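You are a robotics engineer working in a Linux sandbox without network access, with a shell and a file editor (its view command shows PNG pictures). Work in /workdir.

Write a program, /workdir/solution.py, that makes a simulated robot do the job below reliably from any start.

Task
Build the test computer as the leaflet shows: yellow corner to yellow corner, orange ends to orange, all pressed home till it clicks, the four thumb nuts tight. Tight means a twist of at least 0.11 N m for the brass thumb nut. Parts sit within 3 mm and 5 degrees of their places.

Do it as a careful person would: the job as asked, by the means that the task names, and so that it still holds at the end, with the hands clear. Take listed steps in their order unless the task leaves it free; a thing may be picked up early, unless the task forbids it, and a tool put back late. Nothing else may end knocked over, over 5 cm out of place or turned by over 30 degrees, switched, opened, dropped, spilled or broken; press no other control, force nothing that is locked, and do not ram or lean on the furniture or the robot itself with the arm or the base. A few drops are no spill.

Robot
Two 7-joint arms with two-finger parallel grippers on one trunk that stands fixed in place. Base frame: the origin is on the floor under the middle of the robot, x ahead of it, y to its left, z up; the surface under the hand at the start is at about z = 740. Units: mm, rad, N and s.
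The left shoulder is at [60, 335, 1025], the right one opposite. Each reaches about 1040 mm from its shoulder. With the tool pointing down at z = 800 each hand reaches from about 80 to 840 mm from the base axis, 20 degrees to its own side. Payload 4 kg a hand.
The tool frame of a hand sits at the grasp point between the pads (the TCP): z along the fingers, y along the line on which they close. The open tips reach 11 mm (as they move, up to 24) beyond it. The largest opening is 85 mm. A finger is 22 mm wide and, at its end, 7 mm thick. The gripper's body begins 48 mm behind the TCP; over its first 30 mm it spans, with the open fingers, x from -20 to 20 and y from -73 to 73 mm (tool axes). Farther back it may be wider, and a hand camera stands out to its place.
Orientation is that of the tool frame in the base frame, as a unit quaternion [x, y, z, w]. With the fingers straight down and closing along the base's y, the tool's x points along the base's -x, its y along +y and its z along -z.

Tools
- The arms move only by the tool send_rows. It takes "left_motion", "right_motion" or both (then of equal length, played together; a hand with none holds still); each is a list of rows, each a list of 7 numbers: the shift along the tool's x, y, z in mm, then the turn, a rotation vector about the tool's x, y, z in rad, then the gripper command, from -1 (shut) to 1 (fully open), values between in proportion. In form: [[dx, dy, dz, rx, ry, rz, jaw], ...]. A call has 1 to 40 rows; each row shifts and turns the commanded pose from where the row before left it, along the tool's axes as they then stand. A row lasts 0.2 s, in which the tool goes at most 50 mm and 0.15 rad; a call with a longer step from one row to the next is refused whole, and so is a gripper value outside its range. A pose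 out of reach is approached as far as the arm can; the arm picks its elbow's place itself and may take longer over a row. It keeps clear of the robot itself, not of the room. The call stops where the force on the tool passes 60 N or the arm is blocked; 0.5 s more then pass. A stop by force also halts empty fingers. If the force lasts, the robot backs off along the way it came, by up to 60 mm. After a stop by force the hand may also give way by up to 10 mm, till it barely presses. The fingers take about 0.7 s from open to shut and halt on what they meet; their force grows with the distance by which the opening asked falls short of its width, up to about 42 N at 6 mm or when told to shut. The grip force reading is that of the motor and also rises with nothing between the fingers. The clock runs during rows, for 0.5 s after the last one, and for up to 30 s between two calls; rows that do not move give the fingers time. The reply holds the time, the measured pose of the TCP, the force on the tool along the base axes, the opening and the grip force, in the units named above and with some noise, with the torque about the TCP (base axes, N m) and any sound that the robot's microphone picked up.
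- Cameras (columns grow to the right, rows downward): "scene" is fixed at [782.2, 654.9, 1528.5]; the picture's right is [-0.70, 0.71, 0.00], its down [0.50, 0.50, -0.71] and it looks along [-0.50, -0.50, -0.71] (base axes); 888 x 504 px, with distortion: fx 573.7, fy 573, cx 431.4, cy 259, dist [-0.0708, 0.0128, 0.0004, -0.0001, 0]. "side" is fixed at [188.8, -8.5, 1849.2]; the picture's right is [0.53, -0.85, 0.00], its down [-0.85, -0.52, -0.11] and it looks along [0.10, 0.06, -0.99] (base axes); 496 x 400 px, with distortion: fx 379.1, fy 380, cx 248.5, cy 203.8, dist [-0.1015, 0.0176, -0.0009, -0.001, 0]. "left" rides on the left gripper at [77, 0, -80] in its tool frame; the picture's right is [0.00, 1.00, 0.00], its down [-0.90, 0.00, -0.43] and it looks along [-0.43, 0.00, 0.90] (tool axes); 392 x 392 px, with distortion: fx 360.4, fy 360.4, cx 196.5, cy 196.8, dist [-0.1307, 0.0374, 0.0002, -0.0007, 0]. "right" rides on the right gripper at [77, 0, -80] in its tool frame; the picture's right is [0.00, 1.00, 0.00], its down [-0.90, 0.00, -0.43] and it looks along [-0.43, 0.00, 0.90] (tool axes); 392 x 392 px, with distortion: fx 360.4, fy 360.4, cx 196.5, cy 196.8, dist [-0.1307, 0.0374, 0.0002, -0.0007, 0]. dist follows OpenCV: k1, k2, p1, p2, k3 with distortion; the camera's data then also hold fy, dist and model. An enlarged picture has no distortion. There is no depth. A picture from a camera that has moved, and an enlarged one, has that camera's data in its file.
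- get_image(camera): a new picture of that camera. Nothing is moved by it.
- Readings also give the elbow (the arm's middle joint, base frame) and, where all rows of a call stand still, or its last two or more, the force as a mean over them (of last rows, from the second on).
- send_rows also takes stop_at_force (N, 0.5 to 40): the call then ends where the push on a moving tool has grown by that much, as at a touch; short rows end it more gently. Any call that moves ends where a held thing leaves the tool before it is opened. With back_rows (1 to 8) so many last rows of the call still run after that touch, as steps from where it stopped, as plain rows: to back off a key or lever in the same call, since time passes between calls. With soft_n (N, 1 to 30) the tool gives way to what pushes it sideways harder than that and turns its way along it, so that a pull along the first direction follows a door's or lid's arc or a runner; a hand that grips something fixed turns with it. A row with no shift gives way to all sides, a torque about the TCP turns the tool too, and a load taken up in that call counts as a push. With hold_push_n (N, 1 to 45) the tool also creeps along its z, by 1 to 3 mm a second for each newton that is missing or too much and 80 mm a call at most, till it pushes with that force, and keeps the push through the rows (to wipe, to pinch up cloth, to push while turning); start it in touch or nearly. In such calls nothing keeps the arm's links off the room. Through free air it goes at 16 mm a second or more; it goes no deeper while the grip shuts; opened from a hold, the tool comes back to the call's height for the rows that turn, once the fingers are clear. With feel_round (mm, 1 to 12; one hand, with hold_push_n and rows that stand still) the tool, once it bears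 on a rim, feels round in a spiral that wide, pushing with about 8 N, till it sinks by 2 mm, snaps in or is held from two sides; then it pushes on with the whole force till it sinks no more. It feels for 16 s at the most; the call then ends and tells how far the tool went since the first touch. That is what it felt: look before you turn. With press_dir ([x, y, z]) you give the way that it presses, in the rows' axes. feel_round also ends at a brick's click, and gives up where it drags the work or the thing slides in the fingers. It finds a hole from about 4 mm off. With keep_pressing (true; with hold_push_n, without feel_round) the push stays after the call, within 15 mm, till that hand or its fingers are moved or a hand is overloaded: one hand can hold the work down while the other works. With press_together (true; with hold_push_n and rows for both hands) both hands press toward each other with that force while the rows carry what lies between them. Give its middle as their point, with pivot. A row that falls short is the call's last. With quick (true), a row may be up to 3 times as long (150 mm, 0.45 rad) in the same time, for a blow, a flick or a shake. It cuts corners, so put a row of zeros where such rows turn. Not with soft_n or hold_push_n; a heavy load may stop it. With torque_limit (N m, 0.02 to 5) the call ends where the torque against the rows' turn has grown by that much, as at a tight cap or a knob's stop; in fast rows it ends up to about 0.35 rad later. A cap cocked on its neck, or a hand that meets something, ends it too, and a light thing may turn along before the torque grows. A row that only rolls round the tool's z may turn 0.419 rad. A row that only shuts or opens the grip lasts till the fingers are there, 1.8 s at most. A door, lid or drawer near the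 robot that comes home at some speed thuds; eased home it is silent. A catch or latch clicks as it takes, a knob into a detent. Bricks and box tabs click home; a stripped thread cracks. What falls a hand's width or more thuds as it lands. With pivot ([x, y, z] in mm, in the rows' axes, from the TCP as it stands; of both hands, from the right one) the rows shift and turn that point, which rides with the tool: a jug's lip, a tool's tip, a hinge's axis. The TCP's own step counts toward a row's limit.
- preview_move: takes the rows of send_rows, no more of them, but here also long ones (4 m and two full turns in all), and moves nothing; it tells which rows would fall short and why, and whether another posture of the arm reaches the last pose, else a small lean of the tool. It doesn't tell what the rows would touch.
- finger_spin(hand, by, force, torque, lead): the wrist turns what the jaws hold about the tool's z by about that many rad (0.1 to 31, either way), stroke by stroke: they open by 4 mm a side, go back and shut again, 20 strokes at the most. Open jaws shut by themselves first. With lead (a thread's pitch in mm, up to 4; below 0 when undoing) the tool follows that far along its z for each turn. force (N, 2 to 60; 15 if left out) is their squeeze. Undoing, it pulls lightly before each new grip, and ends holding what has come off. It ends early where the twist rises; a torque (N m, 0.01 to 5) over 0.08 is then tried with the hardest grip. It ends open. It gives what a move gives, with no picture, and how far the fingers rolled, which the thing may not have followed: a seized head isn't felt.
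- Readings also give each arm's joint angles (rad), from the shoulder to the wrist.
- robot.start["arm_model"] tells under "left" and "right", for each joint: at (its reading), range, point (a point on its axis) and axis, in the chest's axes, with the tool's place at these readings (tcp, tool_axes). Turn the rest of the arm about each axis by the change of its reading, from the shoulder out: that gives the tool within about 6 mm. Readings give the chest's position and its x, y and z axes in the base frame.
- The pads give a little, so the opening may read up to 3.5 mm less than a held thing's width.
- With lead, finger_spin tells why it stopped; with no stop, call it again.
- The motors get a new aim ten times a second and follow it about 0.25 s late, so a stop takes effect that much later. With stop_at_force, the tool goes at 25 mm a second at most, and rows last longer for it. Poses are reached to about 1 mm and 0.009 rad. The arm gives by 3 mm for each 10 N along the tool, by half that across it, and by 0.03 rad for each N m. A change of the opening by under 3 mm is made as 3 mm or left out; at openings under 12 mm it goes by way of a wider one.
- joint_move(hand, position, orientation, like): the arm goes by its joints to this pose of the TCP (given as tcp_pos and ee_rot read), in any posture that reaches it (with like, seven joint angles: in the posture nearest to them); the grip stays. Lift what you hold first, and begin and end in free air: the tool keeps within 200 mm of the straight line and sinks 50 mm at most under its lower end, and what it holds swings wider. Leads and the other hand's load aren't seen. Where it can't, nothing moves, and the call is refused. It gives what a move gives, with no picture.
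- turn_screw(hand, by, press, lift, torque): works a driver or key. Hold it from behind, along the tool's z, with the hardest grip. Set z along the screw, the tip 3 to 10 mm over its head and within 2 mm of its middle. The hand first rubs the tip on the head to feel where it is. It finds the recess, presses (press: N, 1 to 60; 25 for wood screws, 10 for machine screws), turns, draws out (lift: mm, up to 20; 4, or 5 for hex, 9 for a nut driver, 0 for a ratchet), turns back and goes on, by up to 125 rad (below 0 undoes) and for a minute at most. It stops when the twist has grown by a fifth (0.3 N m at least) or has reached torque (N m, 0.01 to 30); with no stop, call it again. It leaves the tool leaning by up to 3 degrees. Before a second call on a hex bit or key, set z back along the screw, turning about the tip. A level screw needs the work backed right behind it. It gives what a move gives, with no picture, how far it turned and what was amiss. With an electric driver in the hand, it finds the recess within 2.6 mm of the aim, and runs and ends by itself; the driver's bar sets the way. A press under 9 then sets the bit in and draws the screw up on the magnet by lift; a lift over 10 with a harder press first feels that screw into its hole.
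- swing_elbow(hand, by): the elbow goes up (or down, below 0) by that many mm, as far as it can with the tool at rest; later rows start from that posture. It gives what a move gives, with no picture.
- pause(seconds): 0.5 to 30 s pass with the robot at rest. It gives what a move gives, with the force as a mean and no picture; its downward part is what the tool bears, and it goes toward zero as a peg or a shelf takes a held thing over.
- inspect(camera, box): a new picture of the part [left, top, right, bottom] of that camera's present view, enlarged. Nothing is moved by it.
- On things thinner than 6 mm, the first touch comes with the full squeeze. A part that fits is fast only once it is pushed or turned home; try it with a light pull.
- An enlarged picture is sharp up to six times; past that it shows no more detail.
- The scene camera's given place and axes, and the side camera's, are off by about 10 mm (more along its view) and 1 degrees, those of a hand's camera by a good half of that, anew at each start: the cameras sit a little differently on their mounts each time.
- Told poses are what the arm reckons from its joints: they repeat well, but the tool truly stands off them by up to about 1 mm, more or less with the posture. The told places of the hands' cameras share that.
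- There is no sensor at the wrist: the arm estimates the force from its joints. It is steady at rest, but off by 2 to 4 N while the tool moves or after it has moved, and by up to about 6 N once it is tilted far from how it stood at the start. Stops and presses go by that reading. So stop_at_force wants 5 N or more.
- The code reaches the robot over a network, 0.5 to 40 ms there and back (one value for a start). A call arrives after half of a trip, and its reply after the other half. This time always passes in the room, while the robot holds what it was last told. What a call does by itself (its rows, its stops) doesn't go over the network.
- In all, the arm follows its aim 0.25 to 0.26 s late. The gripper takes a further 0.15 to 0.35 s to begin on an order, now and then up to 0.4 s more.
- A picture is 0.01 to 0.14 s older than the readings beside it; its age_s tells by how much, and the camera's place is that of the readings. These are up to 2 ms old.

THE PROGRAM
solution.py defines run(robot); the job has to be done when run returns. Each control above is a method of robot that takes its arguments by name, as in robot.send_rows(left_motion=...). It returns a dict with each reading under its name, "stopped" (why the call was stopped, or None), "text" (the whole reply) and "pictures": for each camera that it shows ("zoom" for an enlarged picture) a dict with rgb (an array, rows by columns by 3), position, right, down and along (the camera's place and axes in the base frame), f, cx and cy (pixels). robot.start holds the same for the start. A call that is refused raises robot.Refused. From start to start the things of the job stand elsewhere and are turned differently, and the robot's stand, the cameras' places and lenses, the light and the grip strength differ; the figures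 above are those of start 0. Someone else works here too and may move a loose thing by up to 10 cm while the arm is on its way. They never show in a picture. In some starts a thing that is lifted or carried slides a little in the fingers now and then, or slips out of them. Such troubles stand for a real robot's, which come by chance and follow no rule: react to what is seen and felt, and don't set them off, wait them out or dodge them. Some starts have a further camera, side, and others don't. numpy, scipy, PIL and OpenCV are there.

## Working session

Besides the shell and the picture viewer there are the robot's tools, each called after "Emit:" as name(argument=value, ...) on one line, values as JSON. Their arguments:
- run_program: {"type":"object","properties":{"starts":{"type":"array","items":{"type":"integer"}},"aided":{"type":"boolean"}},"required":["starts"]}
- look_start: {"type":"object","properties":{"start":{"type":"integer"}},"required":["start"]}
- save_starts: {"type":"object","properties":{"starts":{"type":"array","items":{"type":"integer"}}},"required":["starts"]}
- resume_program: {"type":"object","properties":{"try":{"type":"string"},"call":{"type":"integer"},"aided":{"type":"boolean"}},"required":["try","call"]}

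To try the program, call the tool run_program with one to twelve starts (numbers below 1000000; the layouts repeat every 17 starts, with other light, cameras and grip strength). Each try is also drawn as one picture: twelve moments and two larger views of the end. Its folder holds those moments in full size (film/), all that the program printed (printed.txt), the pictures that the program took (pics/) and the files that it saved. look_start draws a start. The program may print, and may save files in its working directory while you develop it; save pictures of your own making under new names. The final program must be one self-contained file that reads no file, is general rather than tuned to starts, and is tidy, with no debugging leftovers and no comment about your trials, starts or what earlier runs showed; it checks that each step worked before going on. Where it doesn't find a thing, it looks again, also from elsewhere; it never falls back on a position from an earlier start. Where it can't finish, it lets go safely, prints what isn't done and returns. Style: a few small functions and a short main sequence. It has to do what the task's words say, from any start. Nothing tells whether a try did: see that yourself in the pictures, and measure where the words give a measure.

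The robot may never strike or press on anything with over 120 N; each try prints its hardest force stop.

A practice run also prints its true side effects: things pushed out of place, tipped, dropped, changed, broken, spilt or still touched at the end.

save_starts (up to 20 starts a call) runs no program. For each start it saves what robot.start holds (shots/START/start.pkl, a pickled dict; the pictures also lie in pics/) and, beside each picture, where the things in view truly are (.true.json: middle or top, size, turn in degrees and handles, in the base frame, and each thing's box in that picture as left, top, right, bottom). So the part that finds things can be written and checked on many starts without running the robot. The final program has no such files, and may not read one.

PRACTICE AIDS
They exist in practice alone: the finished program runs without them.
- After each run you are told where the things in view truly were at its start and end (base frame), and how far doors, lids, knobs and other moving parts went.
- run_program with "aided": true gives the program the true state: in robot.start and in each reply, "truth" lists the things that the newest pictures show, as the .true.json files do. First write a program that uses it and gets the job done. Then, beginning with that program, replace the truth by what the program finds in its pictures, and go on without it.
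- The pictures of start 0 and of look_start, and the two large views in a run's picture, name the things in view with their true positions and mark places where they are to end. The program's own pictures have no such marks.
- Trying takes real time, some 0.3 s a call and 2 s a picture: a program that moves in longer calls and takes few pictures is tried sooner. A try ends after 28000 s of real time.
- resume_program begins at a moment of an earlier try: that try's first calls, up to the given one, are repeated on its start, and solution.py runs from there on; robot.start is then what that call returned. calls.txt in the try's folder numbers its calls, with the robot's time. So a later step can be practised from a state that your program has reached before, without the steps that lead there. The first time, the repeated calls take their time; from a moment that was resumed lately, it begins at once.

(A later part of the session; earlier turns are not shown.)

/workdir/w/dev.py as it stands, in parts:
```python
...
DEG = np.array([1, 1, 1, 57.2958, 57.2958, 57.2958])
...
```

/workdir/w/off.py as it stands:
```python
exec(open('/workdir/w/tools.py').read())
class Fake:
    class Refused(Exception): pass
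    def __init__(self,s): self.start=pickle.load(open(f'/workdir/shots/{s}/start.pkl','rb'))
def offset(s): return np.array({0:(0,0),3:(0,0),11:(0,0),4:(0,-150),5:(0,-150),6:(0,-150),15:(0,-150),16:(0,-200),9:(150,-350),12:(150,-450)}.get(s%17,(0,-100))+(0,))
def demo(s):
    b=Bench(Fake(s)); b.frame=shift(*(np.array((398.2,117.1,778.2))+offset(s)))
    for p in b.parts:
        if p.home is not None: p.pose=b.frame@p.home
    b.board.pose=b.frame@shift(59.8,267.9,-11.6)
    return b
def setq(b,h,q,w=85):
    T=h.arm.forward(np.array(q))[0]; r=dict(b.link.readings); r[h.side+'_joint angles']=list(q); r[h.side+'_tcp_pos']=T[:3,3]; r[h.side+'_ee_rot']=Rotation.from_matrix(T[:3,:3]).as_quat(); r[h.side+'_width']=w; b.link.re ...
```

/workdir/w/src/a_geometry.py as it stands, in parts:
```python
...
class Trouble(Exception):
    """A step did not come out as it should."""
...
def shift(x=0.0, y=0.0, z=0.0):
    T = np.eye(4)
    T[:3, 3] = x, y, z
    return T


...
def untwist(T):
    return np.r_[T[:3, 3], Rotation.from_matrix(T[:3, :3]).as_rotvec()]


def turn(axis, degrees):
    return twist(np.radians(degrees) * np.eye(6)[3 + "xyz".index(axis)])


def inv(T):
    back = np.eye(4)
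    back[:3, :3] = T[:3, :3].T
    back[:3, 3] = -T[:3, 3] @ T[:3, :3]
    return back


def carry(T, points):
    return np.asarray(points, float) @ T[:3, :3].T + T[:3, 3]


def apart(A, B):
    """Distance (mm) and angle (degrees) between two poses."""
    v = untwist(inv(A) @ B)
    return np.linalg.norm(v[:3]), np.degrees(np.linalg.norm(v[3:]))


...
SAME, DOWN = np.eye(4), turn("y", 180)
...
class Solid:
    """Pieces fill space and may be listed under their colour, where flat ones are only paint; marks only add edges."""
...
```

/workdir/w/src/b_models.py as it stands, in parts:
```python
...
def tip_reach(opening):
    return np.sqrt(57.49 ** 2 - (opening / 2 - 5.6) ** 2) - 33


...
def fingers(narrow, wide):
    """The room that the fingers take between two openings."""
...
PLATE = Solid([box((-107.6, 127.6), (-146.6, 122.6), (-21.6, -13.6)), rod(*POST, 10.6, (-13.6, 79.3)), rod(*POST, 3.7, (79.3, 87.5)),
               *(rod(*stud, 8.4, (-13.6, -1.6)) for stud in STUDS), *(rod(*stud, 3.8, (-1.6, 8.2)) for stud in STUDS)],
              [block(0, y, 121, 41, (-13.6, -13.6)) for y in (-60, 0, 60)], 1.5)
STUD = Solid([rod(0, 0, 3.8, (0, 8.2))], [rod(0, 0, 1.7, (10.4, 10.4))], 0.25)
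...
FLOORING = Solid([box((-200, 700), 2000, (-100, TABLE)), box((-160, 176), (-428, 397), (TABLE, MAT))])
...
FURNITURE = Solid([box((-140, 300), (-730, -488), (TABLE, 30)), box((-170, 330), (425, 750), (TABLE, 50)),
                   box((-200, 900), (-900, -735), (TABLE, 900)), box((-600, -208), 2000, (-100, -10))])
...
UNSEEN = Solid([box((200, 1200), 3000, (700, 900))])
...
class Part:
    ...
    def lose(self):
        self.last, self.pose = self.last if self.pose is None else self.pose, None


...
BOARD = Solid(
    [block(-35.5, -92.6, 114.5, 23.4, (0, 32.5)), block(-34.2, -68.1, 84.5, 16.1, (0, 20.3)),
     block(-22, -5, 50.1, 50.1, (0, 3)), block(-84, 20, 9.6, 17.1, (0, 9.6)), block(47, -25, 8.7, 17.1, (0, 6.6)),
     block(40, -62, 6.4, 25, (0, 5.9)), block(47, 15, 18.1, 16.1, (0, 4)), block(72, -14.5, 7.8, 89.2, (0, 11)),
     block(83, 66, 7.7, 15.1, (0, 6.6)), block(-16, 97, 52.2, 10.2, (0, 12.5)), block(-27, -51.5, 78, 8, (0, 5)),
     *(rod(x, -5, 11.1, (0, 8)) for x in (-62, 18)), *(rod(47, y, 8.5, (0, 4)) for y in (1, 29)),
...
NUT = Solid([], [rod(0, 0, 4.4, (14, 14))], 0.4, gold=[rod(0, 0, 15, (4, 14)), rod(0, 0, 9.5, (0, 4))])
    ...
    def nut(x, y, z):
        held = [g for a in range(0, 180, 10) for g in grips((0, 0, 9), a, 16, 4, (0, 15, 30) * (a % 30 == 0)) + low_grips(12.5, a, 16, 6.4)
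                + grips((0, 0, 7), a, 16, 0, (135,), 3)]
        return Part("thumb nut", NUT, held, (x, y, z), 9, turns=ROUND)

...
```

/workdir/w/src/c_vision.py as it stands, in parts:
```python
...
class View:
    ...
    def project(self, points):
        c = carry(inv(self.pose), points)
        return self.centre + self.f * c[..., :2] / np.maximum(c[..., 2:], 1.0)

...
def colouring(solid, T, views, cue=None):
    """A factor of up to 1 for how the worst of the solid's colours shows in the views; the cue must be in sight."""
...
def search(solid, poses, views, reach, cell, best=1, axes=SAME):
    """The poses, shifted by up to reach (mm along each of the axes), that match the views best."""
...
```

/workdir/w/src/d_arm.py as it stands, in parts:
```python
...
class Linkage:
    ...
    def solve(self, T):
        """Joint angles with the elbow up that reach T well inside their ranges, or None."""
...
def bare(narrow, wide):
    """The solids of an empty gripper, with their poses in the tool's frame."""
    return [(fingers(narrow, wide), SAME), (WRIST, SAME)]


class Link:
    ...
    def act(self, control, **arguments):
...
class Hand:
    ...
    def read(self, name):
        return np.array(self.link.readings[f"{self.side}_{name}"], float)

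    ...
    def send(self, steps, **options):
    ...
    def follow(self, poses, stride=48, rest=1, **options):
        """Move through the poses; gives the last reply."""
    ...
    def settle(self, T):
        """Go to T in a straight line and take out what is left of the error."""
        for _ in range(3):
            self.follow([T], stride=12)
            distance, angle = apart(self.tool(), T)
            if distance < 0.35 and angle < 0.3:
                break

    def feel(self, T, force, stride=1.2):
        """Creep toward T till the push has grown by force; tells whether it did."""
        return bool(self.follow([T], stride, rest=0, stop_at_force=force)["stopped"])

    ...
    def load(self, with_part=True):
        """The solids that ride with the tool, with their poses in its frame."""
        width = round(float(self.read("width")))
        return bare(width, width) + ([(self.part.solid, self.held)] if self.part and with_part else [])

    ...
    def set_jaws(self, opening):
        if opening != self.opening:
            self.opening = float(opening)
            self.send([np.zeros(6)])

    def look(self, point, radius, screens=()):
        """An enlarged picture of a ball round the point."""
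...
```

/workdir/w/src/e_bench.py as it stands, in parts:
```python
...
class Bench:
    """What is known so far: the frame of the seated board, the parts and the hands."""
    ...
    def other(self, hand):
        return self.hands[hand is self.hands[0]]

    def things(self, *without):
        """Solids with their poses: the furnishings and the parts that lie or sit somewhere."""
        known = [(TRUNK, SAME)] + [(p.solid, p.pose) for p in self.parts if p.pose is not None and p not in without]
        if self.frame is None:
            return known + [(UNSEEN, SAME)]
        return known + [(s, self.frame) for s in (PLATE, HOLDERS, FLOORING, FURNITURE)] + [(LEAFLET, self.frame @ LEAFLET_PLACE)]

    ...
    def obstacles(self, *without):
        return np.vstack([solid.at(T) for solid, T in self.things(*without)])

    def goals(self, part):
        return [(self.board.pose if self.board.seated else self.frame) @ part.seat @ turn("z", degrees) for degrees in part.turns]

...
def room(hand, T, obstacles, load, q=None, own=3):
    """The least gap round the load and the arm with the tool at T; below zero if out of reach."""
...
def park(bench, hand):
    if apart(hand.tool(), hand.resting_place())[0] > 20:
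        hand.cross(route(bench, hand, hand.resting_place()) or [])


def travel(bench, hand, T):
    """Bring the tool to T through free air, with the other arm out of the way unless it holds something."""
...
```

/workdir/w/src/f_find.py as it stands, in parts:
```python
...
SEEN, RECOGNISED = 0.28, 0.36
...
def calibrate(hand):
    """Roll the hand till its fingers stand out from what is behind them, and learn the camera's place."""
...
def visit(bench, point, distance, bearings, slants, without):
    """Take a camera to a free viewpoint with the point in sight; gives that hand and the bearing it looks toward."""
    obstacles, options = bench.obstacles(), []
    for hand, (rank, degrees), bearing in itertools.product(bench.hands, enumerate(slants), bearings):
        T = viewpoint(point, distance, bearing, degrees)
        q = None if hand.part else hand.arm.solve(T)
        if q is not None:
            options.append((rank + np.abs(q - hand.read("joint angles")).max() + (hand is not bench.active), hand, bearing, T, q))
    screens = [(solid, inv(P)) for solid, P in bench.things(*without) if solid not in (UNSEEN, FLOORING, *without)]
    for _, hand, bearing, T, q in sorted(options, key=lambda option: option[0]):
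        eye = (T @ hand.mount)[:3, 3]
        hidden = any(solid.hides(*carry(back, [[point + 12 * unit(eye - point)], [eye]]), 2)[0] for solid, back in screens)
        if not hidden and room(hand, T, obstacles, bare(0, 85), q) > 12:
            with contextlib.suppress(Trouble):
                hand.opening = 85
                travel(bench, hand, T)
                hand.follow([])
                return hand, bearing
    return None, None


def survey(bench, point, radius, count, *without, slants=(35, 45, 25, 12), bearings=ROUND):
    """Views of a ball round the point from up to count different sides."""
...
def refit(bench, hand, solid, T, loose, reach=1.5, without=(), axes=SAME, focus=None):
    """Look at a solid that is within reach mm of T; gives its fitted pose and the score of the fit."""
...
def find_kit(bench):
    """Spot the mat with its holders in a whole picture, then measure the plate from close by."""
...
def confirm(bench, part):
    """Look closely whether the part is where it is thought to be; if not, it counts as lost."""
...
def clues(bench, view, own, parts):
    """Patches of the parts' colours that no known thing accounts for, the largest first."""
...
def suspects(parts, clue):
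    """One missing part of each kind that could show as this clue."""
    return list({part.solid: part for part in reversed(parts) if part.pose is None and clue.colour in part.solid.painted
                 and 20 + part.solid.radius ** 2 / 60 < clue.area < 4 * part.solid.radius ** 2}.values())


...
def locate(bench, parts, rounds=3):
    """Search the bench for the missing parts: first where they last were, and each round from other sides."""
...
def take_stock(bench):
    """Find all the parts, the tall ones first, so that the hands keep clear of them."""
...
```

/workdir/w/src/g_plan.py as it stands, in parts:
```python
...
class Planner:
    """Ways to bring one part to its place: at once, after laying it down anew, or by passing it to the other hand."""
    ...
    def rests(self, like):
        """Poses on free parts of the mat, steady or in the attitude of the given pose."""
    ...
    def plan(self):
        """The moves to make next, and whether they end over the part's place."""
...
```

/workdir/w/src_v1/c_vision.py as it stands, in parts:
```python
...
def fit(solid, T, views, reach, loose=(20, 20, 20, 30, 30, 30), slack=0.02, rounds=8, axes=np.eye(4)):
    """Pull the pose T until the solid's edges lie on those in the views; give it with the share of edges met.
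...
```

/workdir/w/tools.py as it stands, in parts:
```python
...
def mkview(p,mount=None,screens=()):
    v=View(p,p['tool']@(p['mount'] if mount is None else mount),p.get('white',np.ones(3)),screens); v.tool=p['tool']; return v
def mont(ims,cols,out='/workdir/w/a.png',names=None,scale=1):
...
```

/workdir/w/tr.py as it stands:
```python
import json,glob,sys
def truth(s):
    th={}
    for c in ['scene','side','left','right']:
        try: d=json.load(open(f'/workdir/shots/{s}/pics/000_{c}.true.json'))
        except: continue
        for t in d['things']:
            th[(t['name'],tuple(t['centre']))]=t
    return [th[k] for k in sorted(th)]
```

```bash
cd /workdir; python3 - <<'E'
p='/workdir/w/src/f_find.py'; s=open(p).read()
s=s.replace('''                hand.opening = 85
                travel(bench, hand, T)
                hand.follow([])
''','''                travel(bench, hand, T)
                hand.opening = 85
                hand.follow([], rest=1 + 4 * (hand.read("width") < 80))
''')
s=s.replace('''    screens = [(solid, inv(P)) for solid, P in bench.things(*without) if solid not in (UNSEEN, FLOORING, *without)]
''','''    holders = [(solid, hand.tool() @ P) for hand in bench.hands if hand.part for solid, P in hand.load(False)]
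    screens = [(solid, inv(P)) for solid, P in bench.things(*without) + holders if solid not in (UNSEEN, FLOORING, *without)]
''')
open(p,'w').write(s)
E
cat > w/src/h_skills.py <<'E'


# ---------------------------------------------------------------- taking hold and letting go

RESTING, FIXED, IN_HAND = (5, 5, 0.05, 1, 1, 5), (1, 1, 0.1, 0.1, 0.1, 0.2), (2, 0.5, 0.05, 1, 2, 0.5)


def approach(bench, hand, T, opening):
    hand.set_jaws(min(opening, hand.opening))
    travel(bench, hand, T)
    hand.set_jaws(opening)


def withdraw(hand, opening):
    """Open the fingers and back off along them; a held part stays where it is."""
    part, tool, hand.part = hand.part, hand.tool(), None
    if part:
        part.pose = tool @ hand.held
    hand.set_jaws(opening)
    hand.follow([tool @ shift(z=-12)], stride=6, rest=0)
    hand.follow([tool @ shift(z=-50)], stride=20, rest=2)


def grasp(bench, part, move):
    """Close the hand on the part after a last look at it."""
    hand, grip = move.hand, move.grip
    approach(bench, hand, part.pose @ grip.pose @ shift(z=-50), move.opening)
    pose, score = refit(bench, hand, part.solid, part.pose, RESTING, 5, [part], hand.tool() if bench.other(hand).part else SAME)
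    if score < SEEN:
        grip.cost += 1
        raise Trouble(f"the {part.name} is not where it was")
    T = pose @ grip.pose
    hand.settle(T @ shift(z=-22))
    blocked = hand.feel(T, 9, 3)
    if not blocked:
        hand.set_jaws(0)
    if blocked or not -4 < hand.read("width") - grip.width < 3:
        grip.cost += 4
        withdraw(hand, move.opening)
        raise Trouble(f"the fingers missed the {part.name}")
    hand.part, hand.move, hand.held = part, move, inv(grip.pose)
    hand.held[[0, 2], 3] += (inv(hand.tool()) @ T)[[0, 2], 3]


def take(bench, part, move):
    grasp(bench, part, move)
    part.lose()
    hand, T = move.hand, move.hand.tool()
    if hand.feel(shift(z=part.travel + 4) @ T, 25, 3):
        withdraw(hand, move.opening)
        part.seated = apart(part.last, bench.goal(part, part.last))[0] < 2
        raise Trouble(f"the {part.name} is fast")
    hand.follow([shift(z=part.travel + 40) @ T], stride=24)


def hand_over(bench, first, second):
    giver, part = first.hand, first.hand.part
    travel(bench, giver, first.goal @ inv(giver.held))
    giver.follow([])
    check_hold(bench, giver, True)
    part.pose = giver.tool() @ giver.held
    try:
        grasp(bench, part, second)
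        withdraw(giver, first.release)
    finally:
        part.pose = None


def set_down(bench, hand, pose, opening):
    part, T = hand.part, pose @ inv(hand.held)
    travel(bench, hand, shift(z=25) @ T)
    hand.feel(T, 7, 3)
    withdraw(hand, opening)
    part.lose()


def put_away(bench, hand):
    """Lay the held part back where it was taken, or else on a free part of the mat."""
    planner = Planner(bench, hand.part)
    for pose in itertools.chain([shift(z=1) @ hand.part.last], planner.rests(hand.part.last)):
        way = planner.reach(hand, pose, hand.move.grip)
        if way and hand.part:
            with contextlib.suppress(Trouble):
                return set_down(bench, hand, pose, way[0])


def check_hold(bench, hand, doubt):
    """Measure how the part sits in the fingers; where that is in doubt, with the other camera as well."""
    part, tool = hand.part, hand.tool()
    solid, was = part.solid, tool @ hand.held
    T, score = refit(bench, hand, solid, was, IN_HAND, 2, [part], tool)
    distance, angle = apart(was @ shift(*solid.middle), T @ shift(*solid.middle))
    if doubt or score < SEEN or distance > 1.5 or angle > 3:
        point, radius, pinch = carry(was, solid.middle), solid.radius + 15, tool @ shift(z=tip_reach(hand.move.grip.width) - 5)
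        views = [bench.look(hand, point, radius, part), *survey(bench, point, radius, 2, part, slants=(70, 55, 85, 40))]
        slips = [pinch @ turn("y", degrees) @ inv(pinch) @ was for degrees in range(-40, 41, 2)]
        guesses = [T, *search(solid, slips, views, (10, 1, 14), solid.radius / 50 + 0.4, 4, tool)]
        T, score = max((fit(solid, guess, views, 1.5, (5, 0.3, 5, 1, 10, 1), 0.3, axes=tool) for guess in guesses), key=lambda found: found[1])
        if score < SEEN:
            raise Trouble(f"the {part.name} cannot be made out in the fingers")
    hand.held = inv(tool) @ T


# ---------------------------------------------------------------- fitting and pressing home

PUSH, NUT_REST = 30, 4.7


def aim(bench, hand, doubt):
    """Hover over the held part's place and find that place anew; gives the part's pose there."""
    part, goal = hand.part, bench.goal(hand.part, hand.move.goal)
    for rise, unsure in ((70, True), (0, False))[not doubt:]:
        travel(bench, hand, shift(z=part.travel + 18 + rise) @ goal @ inv(hand.held))
        hand.follow([])
        check_hold(bench, hand, unsure)
    if part.solid is NUT:
        T, score = refit(bench, hand, STUD, goal, (2, 2, 0.05, 0.1, 0.1, 0.1), 2.5, [bench.board, PLATE])
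        return T if score > SEEN else goal
    if part is not bench.board:
        T, score = refit(bench, hand, BOARD, bench.board.pose, FIXED, 1.5, [bench.board], focus=(goal[:3, 3], 60))
        if score > SEEN:
            return T @ inv(bench.board.pose) @ goal
    return goal


def place(bench, hand, doubt):
    """Bring the held part into its place and let go of it; tells whether it clicked."""
    part, clicks = hand.part, bench.link.clicks
    goal = aim(bench, hand, doubt)
    T, rest = goal @ inv(hand.held), NUT_REST * (part.solid is NUT)
    travel(bench, hand, shift(z=part.travel + 14) @ T)
    hand.settle(shift(z=part.travel + 2.5) @ T)
    hand.feel(shift(z=rest - 7) @ T, 7)
    if part.presses:
        hand.send([np.zeros(6)] * 2, hold_push_n=PUSH, feel_round=2.5, press_dir=list(-hand.tool()[2, :3]))
    clicked, height = bench.link.clicks > clicks, hand.tool()[2, 3] - T[2, 3] - rest
    if not clicked and abs(height) > (max(2.5, part.travel - 3) if part.presses else 2.2):
        hand.follow([shift(z=part.travel + 18) @ T], stride=8)
        raise Trouble(f"the {part.name} stays {height:.1f} mm off its seat")
    withdraw(hand, hand.move.release)
    part.pose = shift(z=rest) @ goal
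    return clicked


def press(bench, part):
    """Press the part home with the fingertips, till it clicks."""
    planner, clicks = Planner(bench, part), bench.link.clicks
    poses = [(hand, part.pose @ grip.pose, grip.width) for hand in bench.hands for grip in part.presses]
    free = [(hand, T, width) for hand, T, width in poses if room(hand, T, planner.obstacles, bare(width, width)) > 1]
    if not free:
        raise Trouble(f"no room to press the {part.name}")
    hand, T, width = min(free, key=lambda way: np.abs(way[0].arm.solve(way[1]) - way[0].read("joint angles")).max())
    approach(bench, hand, shift(z=part.travel + 20) @ T, width)
    for force in (PUSH, PUSH + 10):
        hand.settle(shift(z=part.travel + 2) @ T)
        hand.feel(shift(z=-force) @ T, force, (part.travel + force + 3) / 39)
        if bench.link.clicks > clicks:
            break
    hand.follow([shift(z=part.travel + 30) @ T], stride=12)
    if bench.link.clicks == clicks:
        raise Trouble(f"the {part.name} did not click")


def check_seat(bench, part):
    goal = part.pose
    confirm(bench, part)
    if part.pose is None or np.any(np.array(apart(part.pose, goal)) > (2, 3)):
        raise Trouble(f"the {part.name} is not in its place")


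# ---------------------------------------------------------------- tightening

def free_swing(hand, pose, obstacles):
    """The longest run of upright grips that the hand can roll through clockwise round a nut."""
    poses = [pose @ turn("z", -a) @ shift(z=9.7 + tip_reach(16)) @ DOWN for a in range(0, 360, 8)]
    free = [room(hand, T, obstacles, bare(14, 24)) > 2 for T in poses]
    runs = [[T for _, T in run] for ok, run in itertools.groupby(zip(free * 2, poses * 2), key=lambda pair: pair[0]) if ok]
    return max(runs, key=len, default=[])[:30]


def run_down(hand, stroke, total):
    """Roll a nut on in strokes, with a grip so light that it slips once the nut bears."""
    n, rows = int(stroke / 0.41) + 1, []
    for opening, sign in ((13.5, 1), (24, -1)):
        rows += [[0, 0, 0, 0, 0, sign * stroke / n * (i > 0), opening / 42.5 - 1] for i in range(n + 1)]
    strokes, batch = int(total / stroke) + 1, 40 // len(rows)
    for done in range(0, strokes, batch):
        if hand.link.act("send_rows", **{f"{hand.side}_motion": rows * min(batch, strokes - done)})["stopped"]:
            raise Trouble("the hand was stopped while it turned a nut")


def tighten(bench, nut):
    seat = shift(*nut.pose[:2, 3], bench.goals(nut)[0][2, 3])
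    hand, swing = max(((hand, free_swing(hand, seat, bench.obstacles(nut))) for hand in bench.hands),
                      key=lambda way: len(way[1]) + 4 * (way[0] is bench.active))
    if len(swing) < 4:
        raise Trouble("no room to turn the nut")
    approach(bench, hand, shift(z=30) @ swing[0], 24)
    pose, score = refit(bench, hand, NUT, nut.pose, (2, 2, 0.05, 0.1, 0.1, 0.1), 3, [nut])
    if score < SEEN:
        raise Trouble("the nut is not on its stud")
    start, stroke = shift(*(pose - seat)[:2, 3]) @ swing[0], np.radians(8 * (len(swing) - 1))
    for total in (44, 8, 8, 16):
        hand.settle(start)
        run_down(hand, stroke, total)
        hand.settle(start)
        tight = "twist" in str(bench.link.act("finger_spin", hand=hand.side, by=min(stroke, 1.2), force=20, torque=0.16, lead=0.7)["stopped"])
        if tight:
            break
    withdraw(hand, 25)
    if not tight:
        raise Trouble("the nut does not come tight")
    nut.pose = seat
E
cat > w/src/z_main.py <<'E'


# ---------------------------------------------------------------- the job

def holder(bench):
    return next((hand for hand in bench.hands if hand.part), None)


def fetch(bench, part):
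    """Get the part into a hand, with a grip that suits its place."""
    for _ in range(4):
        locate(bench, [part])
        if part.pose is None:
            raise Trouble(f"the {part.name} was not found")
        moves, ready = Planner(bench, part).plan()
        take(bench, part, moves[0])
        if len(moves) > 1:
            hand_over(bench, *moves)
        if ready:
            return
        set_down(bench, moves[0].hand, moves[0].goal, moves[0].release)
    raise Trouble(f"the {part.name} does not come to lie well")


def mount(bench, part, doubt):
    if not holder(bench):
        fetch(bench, part)
    clicked = place(bench, holder(bench), doubt)
    if part.solid is NUT:
        tighten(bench, part)
    elif not part.presses:
        check_seat(bench, part)
    elif not clicked:
        press(bench, part)
    part.seated = True


def build_in(bench, part):
    """Mount a part; after a mishap look again and start over, with a fresh grip every third time."""
    for attempt in range(1, 9):
        try:
            mount(bench, part, doubt=holder(bench) is not None)
        except Trouble as trouble:
            print(f"Attempt {attempt}: {trouble}.")
        if part.seated:
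            return
        if holder(bench) and attempt % 3 == 0:
            holder(bench).move.grip.cost += 4
            put_away(bench, holder(bench))
        part.lose()
    raise Trouble(f"the {part.name} could not be mounted")


def run(robot):
    bench = Bench(robot)
    try:
        for hand in bench.hands:
            calibrate(hand)
        find_kit(bench)
        take_stock(bench)
        for part in bench.parts:
            build_in(bench, part)
        print("The computer is built.")
    except Trouble as trouble:
        print(f"Stopped: {trouble}. Not mounted: {', '.join(part.name for part in bench.parts if not part.seated)}.")
        if holder(bench):
            put_away(bench, holder(bench))
    for hand in bench.hands:
        with contextlib.suppress(Trouble):
            park(bench, hand)
E
cat > w/t17.py <<'E'
# offline: find_kit plate stage, confirm scores, clues
exec(open('/workdir/w/off.py').read())
sys.path.insert(0,'/workdir/w')
from tr import truth
mode=sys.argv[1]; starts=eval(sys.argv[2]) if len(sys.argv)>2 else (0,2,3,4,5,8,12,15,16)
def screened(b,p,P,r,*without):
    v=mkview(p); eye=v.pose[:3,3]; near=[]
    for solid,T in b.things(*without)+[(fingers(85,85),p['tool'])]:
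        st,en=carry(inv(T),[eye,P]); ln=np.linspace(st,en,12)[:,None]
        away=np.linalg.norm(np.maximum(np.abs(ln-solid.pieces[:,:3])-solid.pieces[:,3:6],0),axis=2)
        close=(away<np.linspace(10,r*1.4+10,12)[:,None]).any(0)
        if close.any() and solid not in (FLOORING,FURNITURE,*without): near.append((Solid(solid.pieces[close]),T))
    v.screens=near; return v
ims=[]
for s in starts:
    S=load(f'022_start{s}'); b=demo(s)
    if mode=='plate':
        views=[mkview(S[k],screens=[(fingers(85,85),S[k]['tool'])]) for k in S if k.startswith('plate')]; T=shift(-50,60,8)@b.frame@turn('z',4); t0=time.time()
        for reach, cell in ((100, 5), (10, 1.5)):
            T = search(PLATE, [T @ turn("z", cell * k / 2) for k in range(-3, 4)], views, (reach, reach, reach / 3), cell)[0]
        T,sc=fit(PLATE, T, views, 2, (20, 20, 20, 0.001, 0.001, 5), 0.5)
        print(s,len(views),untwist(inv(b.frame)@T)*DEG,'%.2f %.1f'%(sc,time.time()-t0))
    if mode=='home':
        out=[]
        for k,p in enumerate(b.parts):
            if f'home_{k}' not in S: continue
            solid=p.solid; views=[screened(b,S[f'home_{k}'],carry(p.pose,solid.middle),solid.radius,p)]
            T = search(solid, [p.pose @ turn("z", d) for d in (-3, 0, 3)], views, (5, 5, 0), solid.radius / 50 + 0.3)[0]
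            T, score = fit(solid, T, views, 1.5, (5, 5, 0.2, 3, 3, 5), 0.6)
            out.append('%s %.2f*%.2f'%(p.name[:5],score,colouring(solid,T,views)))
        print(s,' | '.join(out))
    if mode=='clues':
        rec={}
        for f in glob.glob('/workdir/w/rec_*.pkl'): rec.update(pickle.load(open(f,'rb')))
        gone=[1,2,3,16,7,9]+[6]*(s not in (1,8,13,14))
        for k,n in ((13,'cooler'),(14,'fan'),(15,'card')):
            if (s,n) in rec and (s,k) in ((0,14),(2,13),(15,13),(4,15)): b.parts[k].pose=rec[s,n]
        for k in gone: b.parts[k].pose=None
        seen=[]
        for k in S:
            if not k.startswith('station'): continue
            v=mkview(S[k]); cl=[c for c in clues(b,v,[(fingers(85,85),S[k]['tool'])],b.parts[1:4]+[b.parts[i] for i in gone]) if suspects(b.parts,c)]
            im=np.clip(v.rgb*1.2,0,255).astype(np.uint8); bad=False
            for c in cl:
                t=min(truth(s),key=lambda t:np.linalg.norm((c.spot-t['centre'])[:2])); d=np.linalg.norm((c.spot-t['centre'])[:2])
                ok=d<24 and {'gold':('brass','wirel'),'black':('beepe',),'blue':('chips',)}[c.colour].count(t['name'][:5])
                cv2.circle(im,tuple(v.project(c.spot).astype(int)),16,(0,255,0) if ok else (255,0,255),2); bad|=not ok
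                seen.append((t['name'][:5]+str(int(t['centre'][1])) if ok else '?'+c.colour)+':%d'%c.area)
            if bad: ims.append(im)
        print(s,' '.join(sorted(seen)))
if ims: mont(ims[:24],6,scale=0.65)
E
python3 w/t17.py plate; python3 w/t17.py home; python3 w/t17.py clues
```

```text
0 3 [-8.96 12.51 36.55  0.    0.    0.3 ] 0.20 0.6
2 3 [-9.39 30.71 37.36 -0.   -0.   -2.02] 0.15 0.6
3 3 [-1.91  2.21 -2.1  -0.    0.    0.57] 0.39 0.6
4 3 [  2.96   0.07 -12.87   0.    -0.    -0.85] 0.24 0.6
5 3 [ -0.92   3.59 -16.98  -0.    -0.     0.04] 0.27 0.6
8 3 [ -3.71   2.23 -16.02  -0.     0.     0.06] 0.26 0.6
12 3 [ 0.09  0.2  -0.07  0.   -0.    0.08] 0.68 0.6
15 3 [  6.44   1.57 -17.48  -0.    -0.     1.39] 0.21 0.6
16 3 [  7.37   3.24 -19.4   -0.    -0.     1.16] 0.22 0.7
0 mainb 0.70*1.00 | proce 0.56*1.00 | socke 0.64*1.00 | chips 0.13*0.46 | secur 0.48*1.00 | boot  0.65*1.00 | memor 0.85*1.00 | memor 0.86*1.00 | tower 0.55*0.70 | coole 0.20*0.44 | video 0.63*0.97
2 mainb 0.59*1.00 | proce 0.61*1.00 | socke 0.64*1.00 | chips 0.10*0.69 | secur 0.49*1.00 | boot  0.70*1.00 | memor 0.83*1.00 | memor 0.82*1.00 | tower 0.17*0.63 | coole 0.62*1.00 | video 0.62*0.97
3 mainb 0.60*1.00 | proce 0.62*1.00 | socke 0.68*1.00 | chips 0.16*0.48 | secur 0.63*0.71 | boot  0.62*1.00 | memor 0.82*1.00 | memor 0.86*1.00 | tower 0.61*0.94 | coole 0.57*1.00 | video 0.61*1.00
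4 mainb 0.65*1.00 | proce 0.59*1.00 | socke 0.65*1.00 | chips 0.11*0.57 | secur 0.67*0.68 | boot  0.68*1.00 | memor 0.74*0.79 | memor 0.76*1.00 | tower 0.58*0.82 | coole 0.60*1.00 | video 0.25*0.44
5 mainb 0.64*1.00 | proce 0.55*1.00 | socke 0.65*1.00 | chips 0.11*0.45 | secur 0.65*0.64 | boot  0.69*1.00 | memor 0.75*0.87 | memor 0.75*1.00 | tower 0.59*0.65 | coole 0.61*1.00 | video 0.65*0.44
8 mainb 0.66*0.80 | proce 0.55*1.00 | socke 0.66*1.00 | chips 0.61*1.00 | secur 0.50*0.93 | boot  0.64*1.00 | memor 0.83*1.00 | memor 0.80*1.00 | tower 0.50*1.00 | coole 0.52*1.00 | video 0.52*1.00
12 mainb 0.55*1.00 | proce 0.50*1.00 | socke 0.70*1.00 | chips 0.14*0.47 | secur 0.54*1.00 | boot  0.57*1.00 | memor 0.80*1.00 | memor 0.79*1.00 | tower 0.51*0.70 | coole 0.56*1.00 | video 0.54*0.47
15 mainb 0.65*1.00 | proce 0.54*1.00 | socke 0.61*1.00 | chips 0.13*0.45 | secur 0.63*0.71 | boot  0.71*1.00 | memor 0.77*1.00 | memor 0.76*1.00 | tower 0.20*0.65 | coole 0.62*1.00 | video 0.64*0.44
16 mainb 0.61*1.00 | proce 0.69*0.97 | socke 0.65*1.00 | chips 0.11*0.45 | secur 0.69*1.00 | boot  0.54*1.00 | memor 0.87*1.00 | memor 0.86*1.00 | tower 0.53*0.73 | coole 0.60*1.00 | video 0.59*0.50
0 ?black:105 ?black:205 ?black:29 ?black:346 ?black:35 ?black:39 ?black:41 ?black:415 ?black:42 ?black:452 ?black:472 ?black:478 ?black:49 ?black:561 ?black:619 ?black:63 ?black:663 ?black:71 ?black:71 ?black:725 ?black:759 ?black:79 ?black:82 beepe-299:244 beepe-299:44 beepe-299:54 brass126:172 brass126:225 brass381:142 brass381:239 brass494:186 brass513:155 brass513:246 chips-301:1048 wirel22:97
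2 ?black:378 ?black:591 ?black:622 ?black:74 brass231:170 brass231:179 brass256:161 brass256:174 brass271:169 brass271:204 brass271:31 brass339:204
3 ?black:102 ?black:170 ?black:178 ?black:238 ?black:27 ?black:28 ?black:28 ?black:34 ?black:34 ?black:356 ?black:407 ?black:42 ?black:42 ?black:44 ?black:49 ?black:504 ?black:539 ?black:57 ?black:593 ?black:61 ?black:68 ?black:81 ?black:90 ?black:95 ?black:97 beepe-179:169 beepe-179:246 brass348:157 brass348:168 brass400:172 brass400:184 brass451:182 brass65:166 brass65:187 chips-308:464 chips-308:878 wirel-233:84
4 ?black:115 ?black:120 ?black:142 ?black:166 ?black:191 ?black:27 ?black:35 ?black:350 ?black:36 ?black:364 ?black:37 ?black:37 ?black:383 ?black:42 ?black:469 ?black:48 ?black:54 ?black:563 ?black:578 ?black:651 ?black:681 brass142:161 brass142:191 brass240:170 brass240:228 brass244:247 brass244:86 brass271:180 chips-407:1145 wirel-258:97
5 ?black:121 ?black:163 ?black:188 ?black:199 ?black:281 ?black:34 ?black:35 ?black:37 ?black:40 ?black:439 ?black:44 ?black:443 ?black:45 ?black:507 ?black:51 ?black:51 ?black:52 ?black:53 ?black:57 ?black:58 ?black:62 ?black:65 ?black:668 ?black:767 ?black:807 beepe-118:176 beepe-118:211 brass143:128 brass143:174 brass222:142 brass222:208 brass226:172 brass226:224 brass327:58 chips-472:1059 wirel-334:94
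8 ?black:116 ?black:178 ?black:191 ?black:232 ?black:239 ?black:29 ?black:293 ?black:37 ?black:39 ?black:392 ?black:40 ?black:49 ?black:516 ?black:537 ?black:602 ?black:620 ?black:649 ?black:692 ?black:73 ?black:744 ?black:76 ?black:76 ?black:804 ?black:82 ?black:82 ?black:86 beepe-333:199 brass312:186 brass407:211 brass425:210 brass425:232 wirel-89:105 wirel-89:64
12 ?black:109 ?black:151 ?black:224 ?black:243 ?black:266 ?black:41 ?black:436 ?black:44 ?black:441 ?black:549 ?black:569 ?black:58 ?black:662 ?black:70 beepe-769:116 brass-257:206 brass-40:167 brass-83:162 brass-83:223 brass59:196 chips-764:781 wirel-497:89 wirel-497:91
15 ?black:113 ?black:134 ?black:176 ?black:196 ?black:240 ?black:33 ?black:33 ?black:41 ?black:42 ?black:434 ?black:438 ?black:45 ?black:466 ?black:49 ?black:531 ?black:54 ?black:55 ?black:60 ?black:64 ?black:66 ?black:68 ?black:733 ?black:735 ?black:736 ?black:77 ?black:86 ?black:95 beepe-489:228 beepe-489:72 brass202:166 brass202:226 brass272:190 brass294:192 brass294:72 brass52:183 chips-457:878 wirel-248:63
16 ?black:111 ?black:126 ?black:128 ?black:151 ?black:166 ?black:230 ?black:25 ?black:25 ?black:27 ?black:31 ?black:31 ?black:34 ?black:386 ?black:392 ?black:40 ?black:403 ?black:44 ?black:452 ?black:500 ?black:528 ?black:53 ?black:61 ?black:611 ?black:649 ?black:675 beepe-487:228 brass190:246 brass212:151 brass212:169 brass290:202 brass54:178 brass54:191 chips-380:1054 chips-380:971 wirel-296:44
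```

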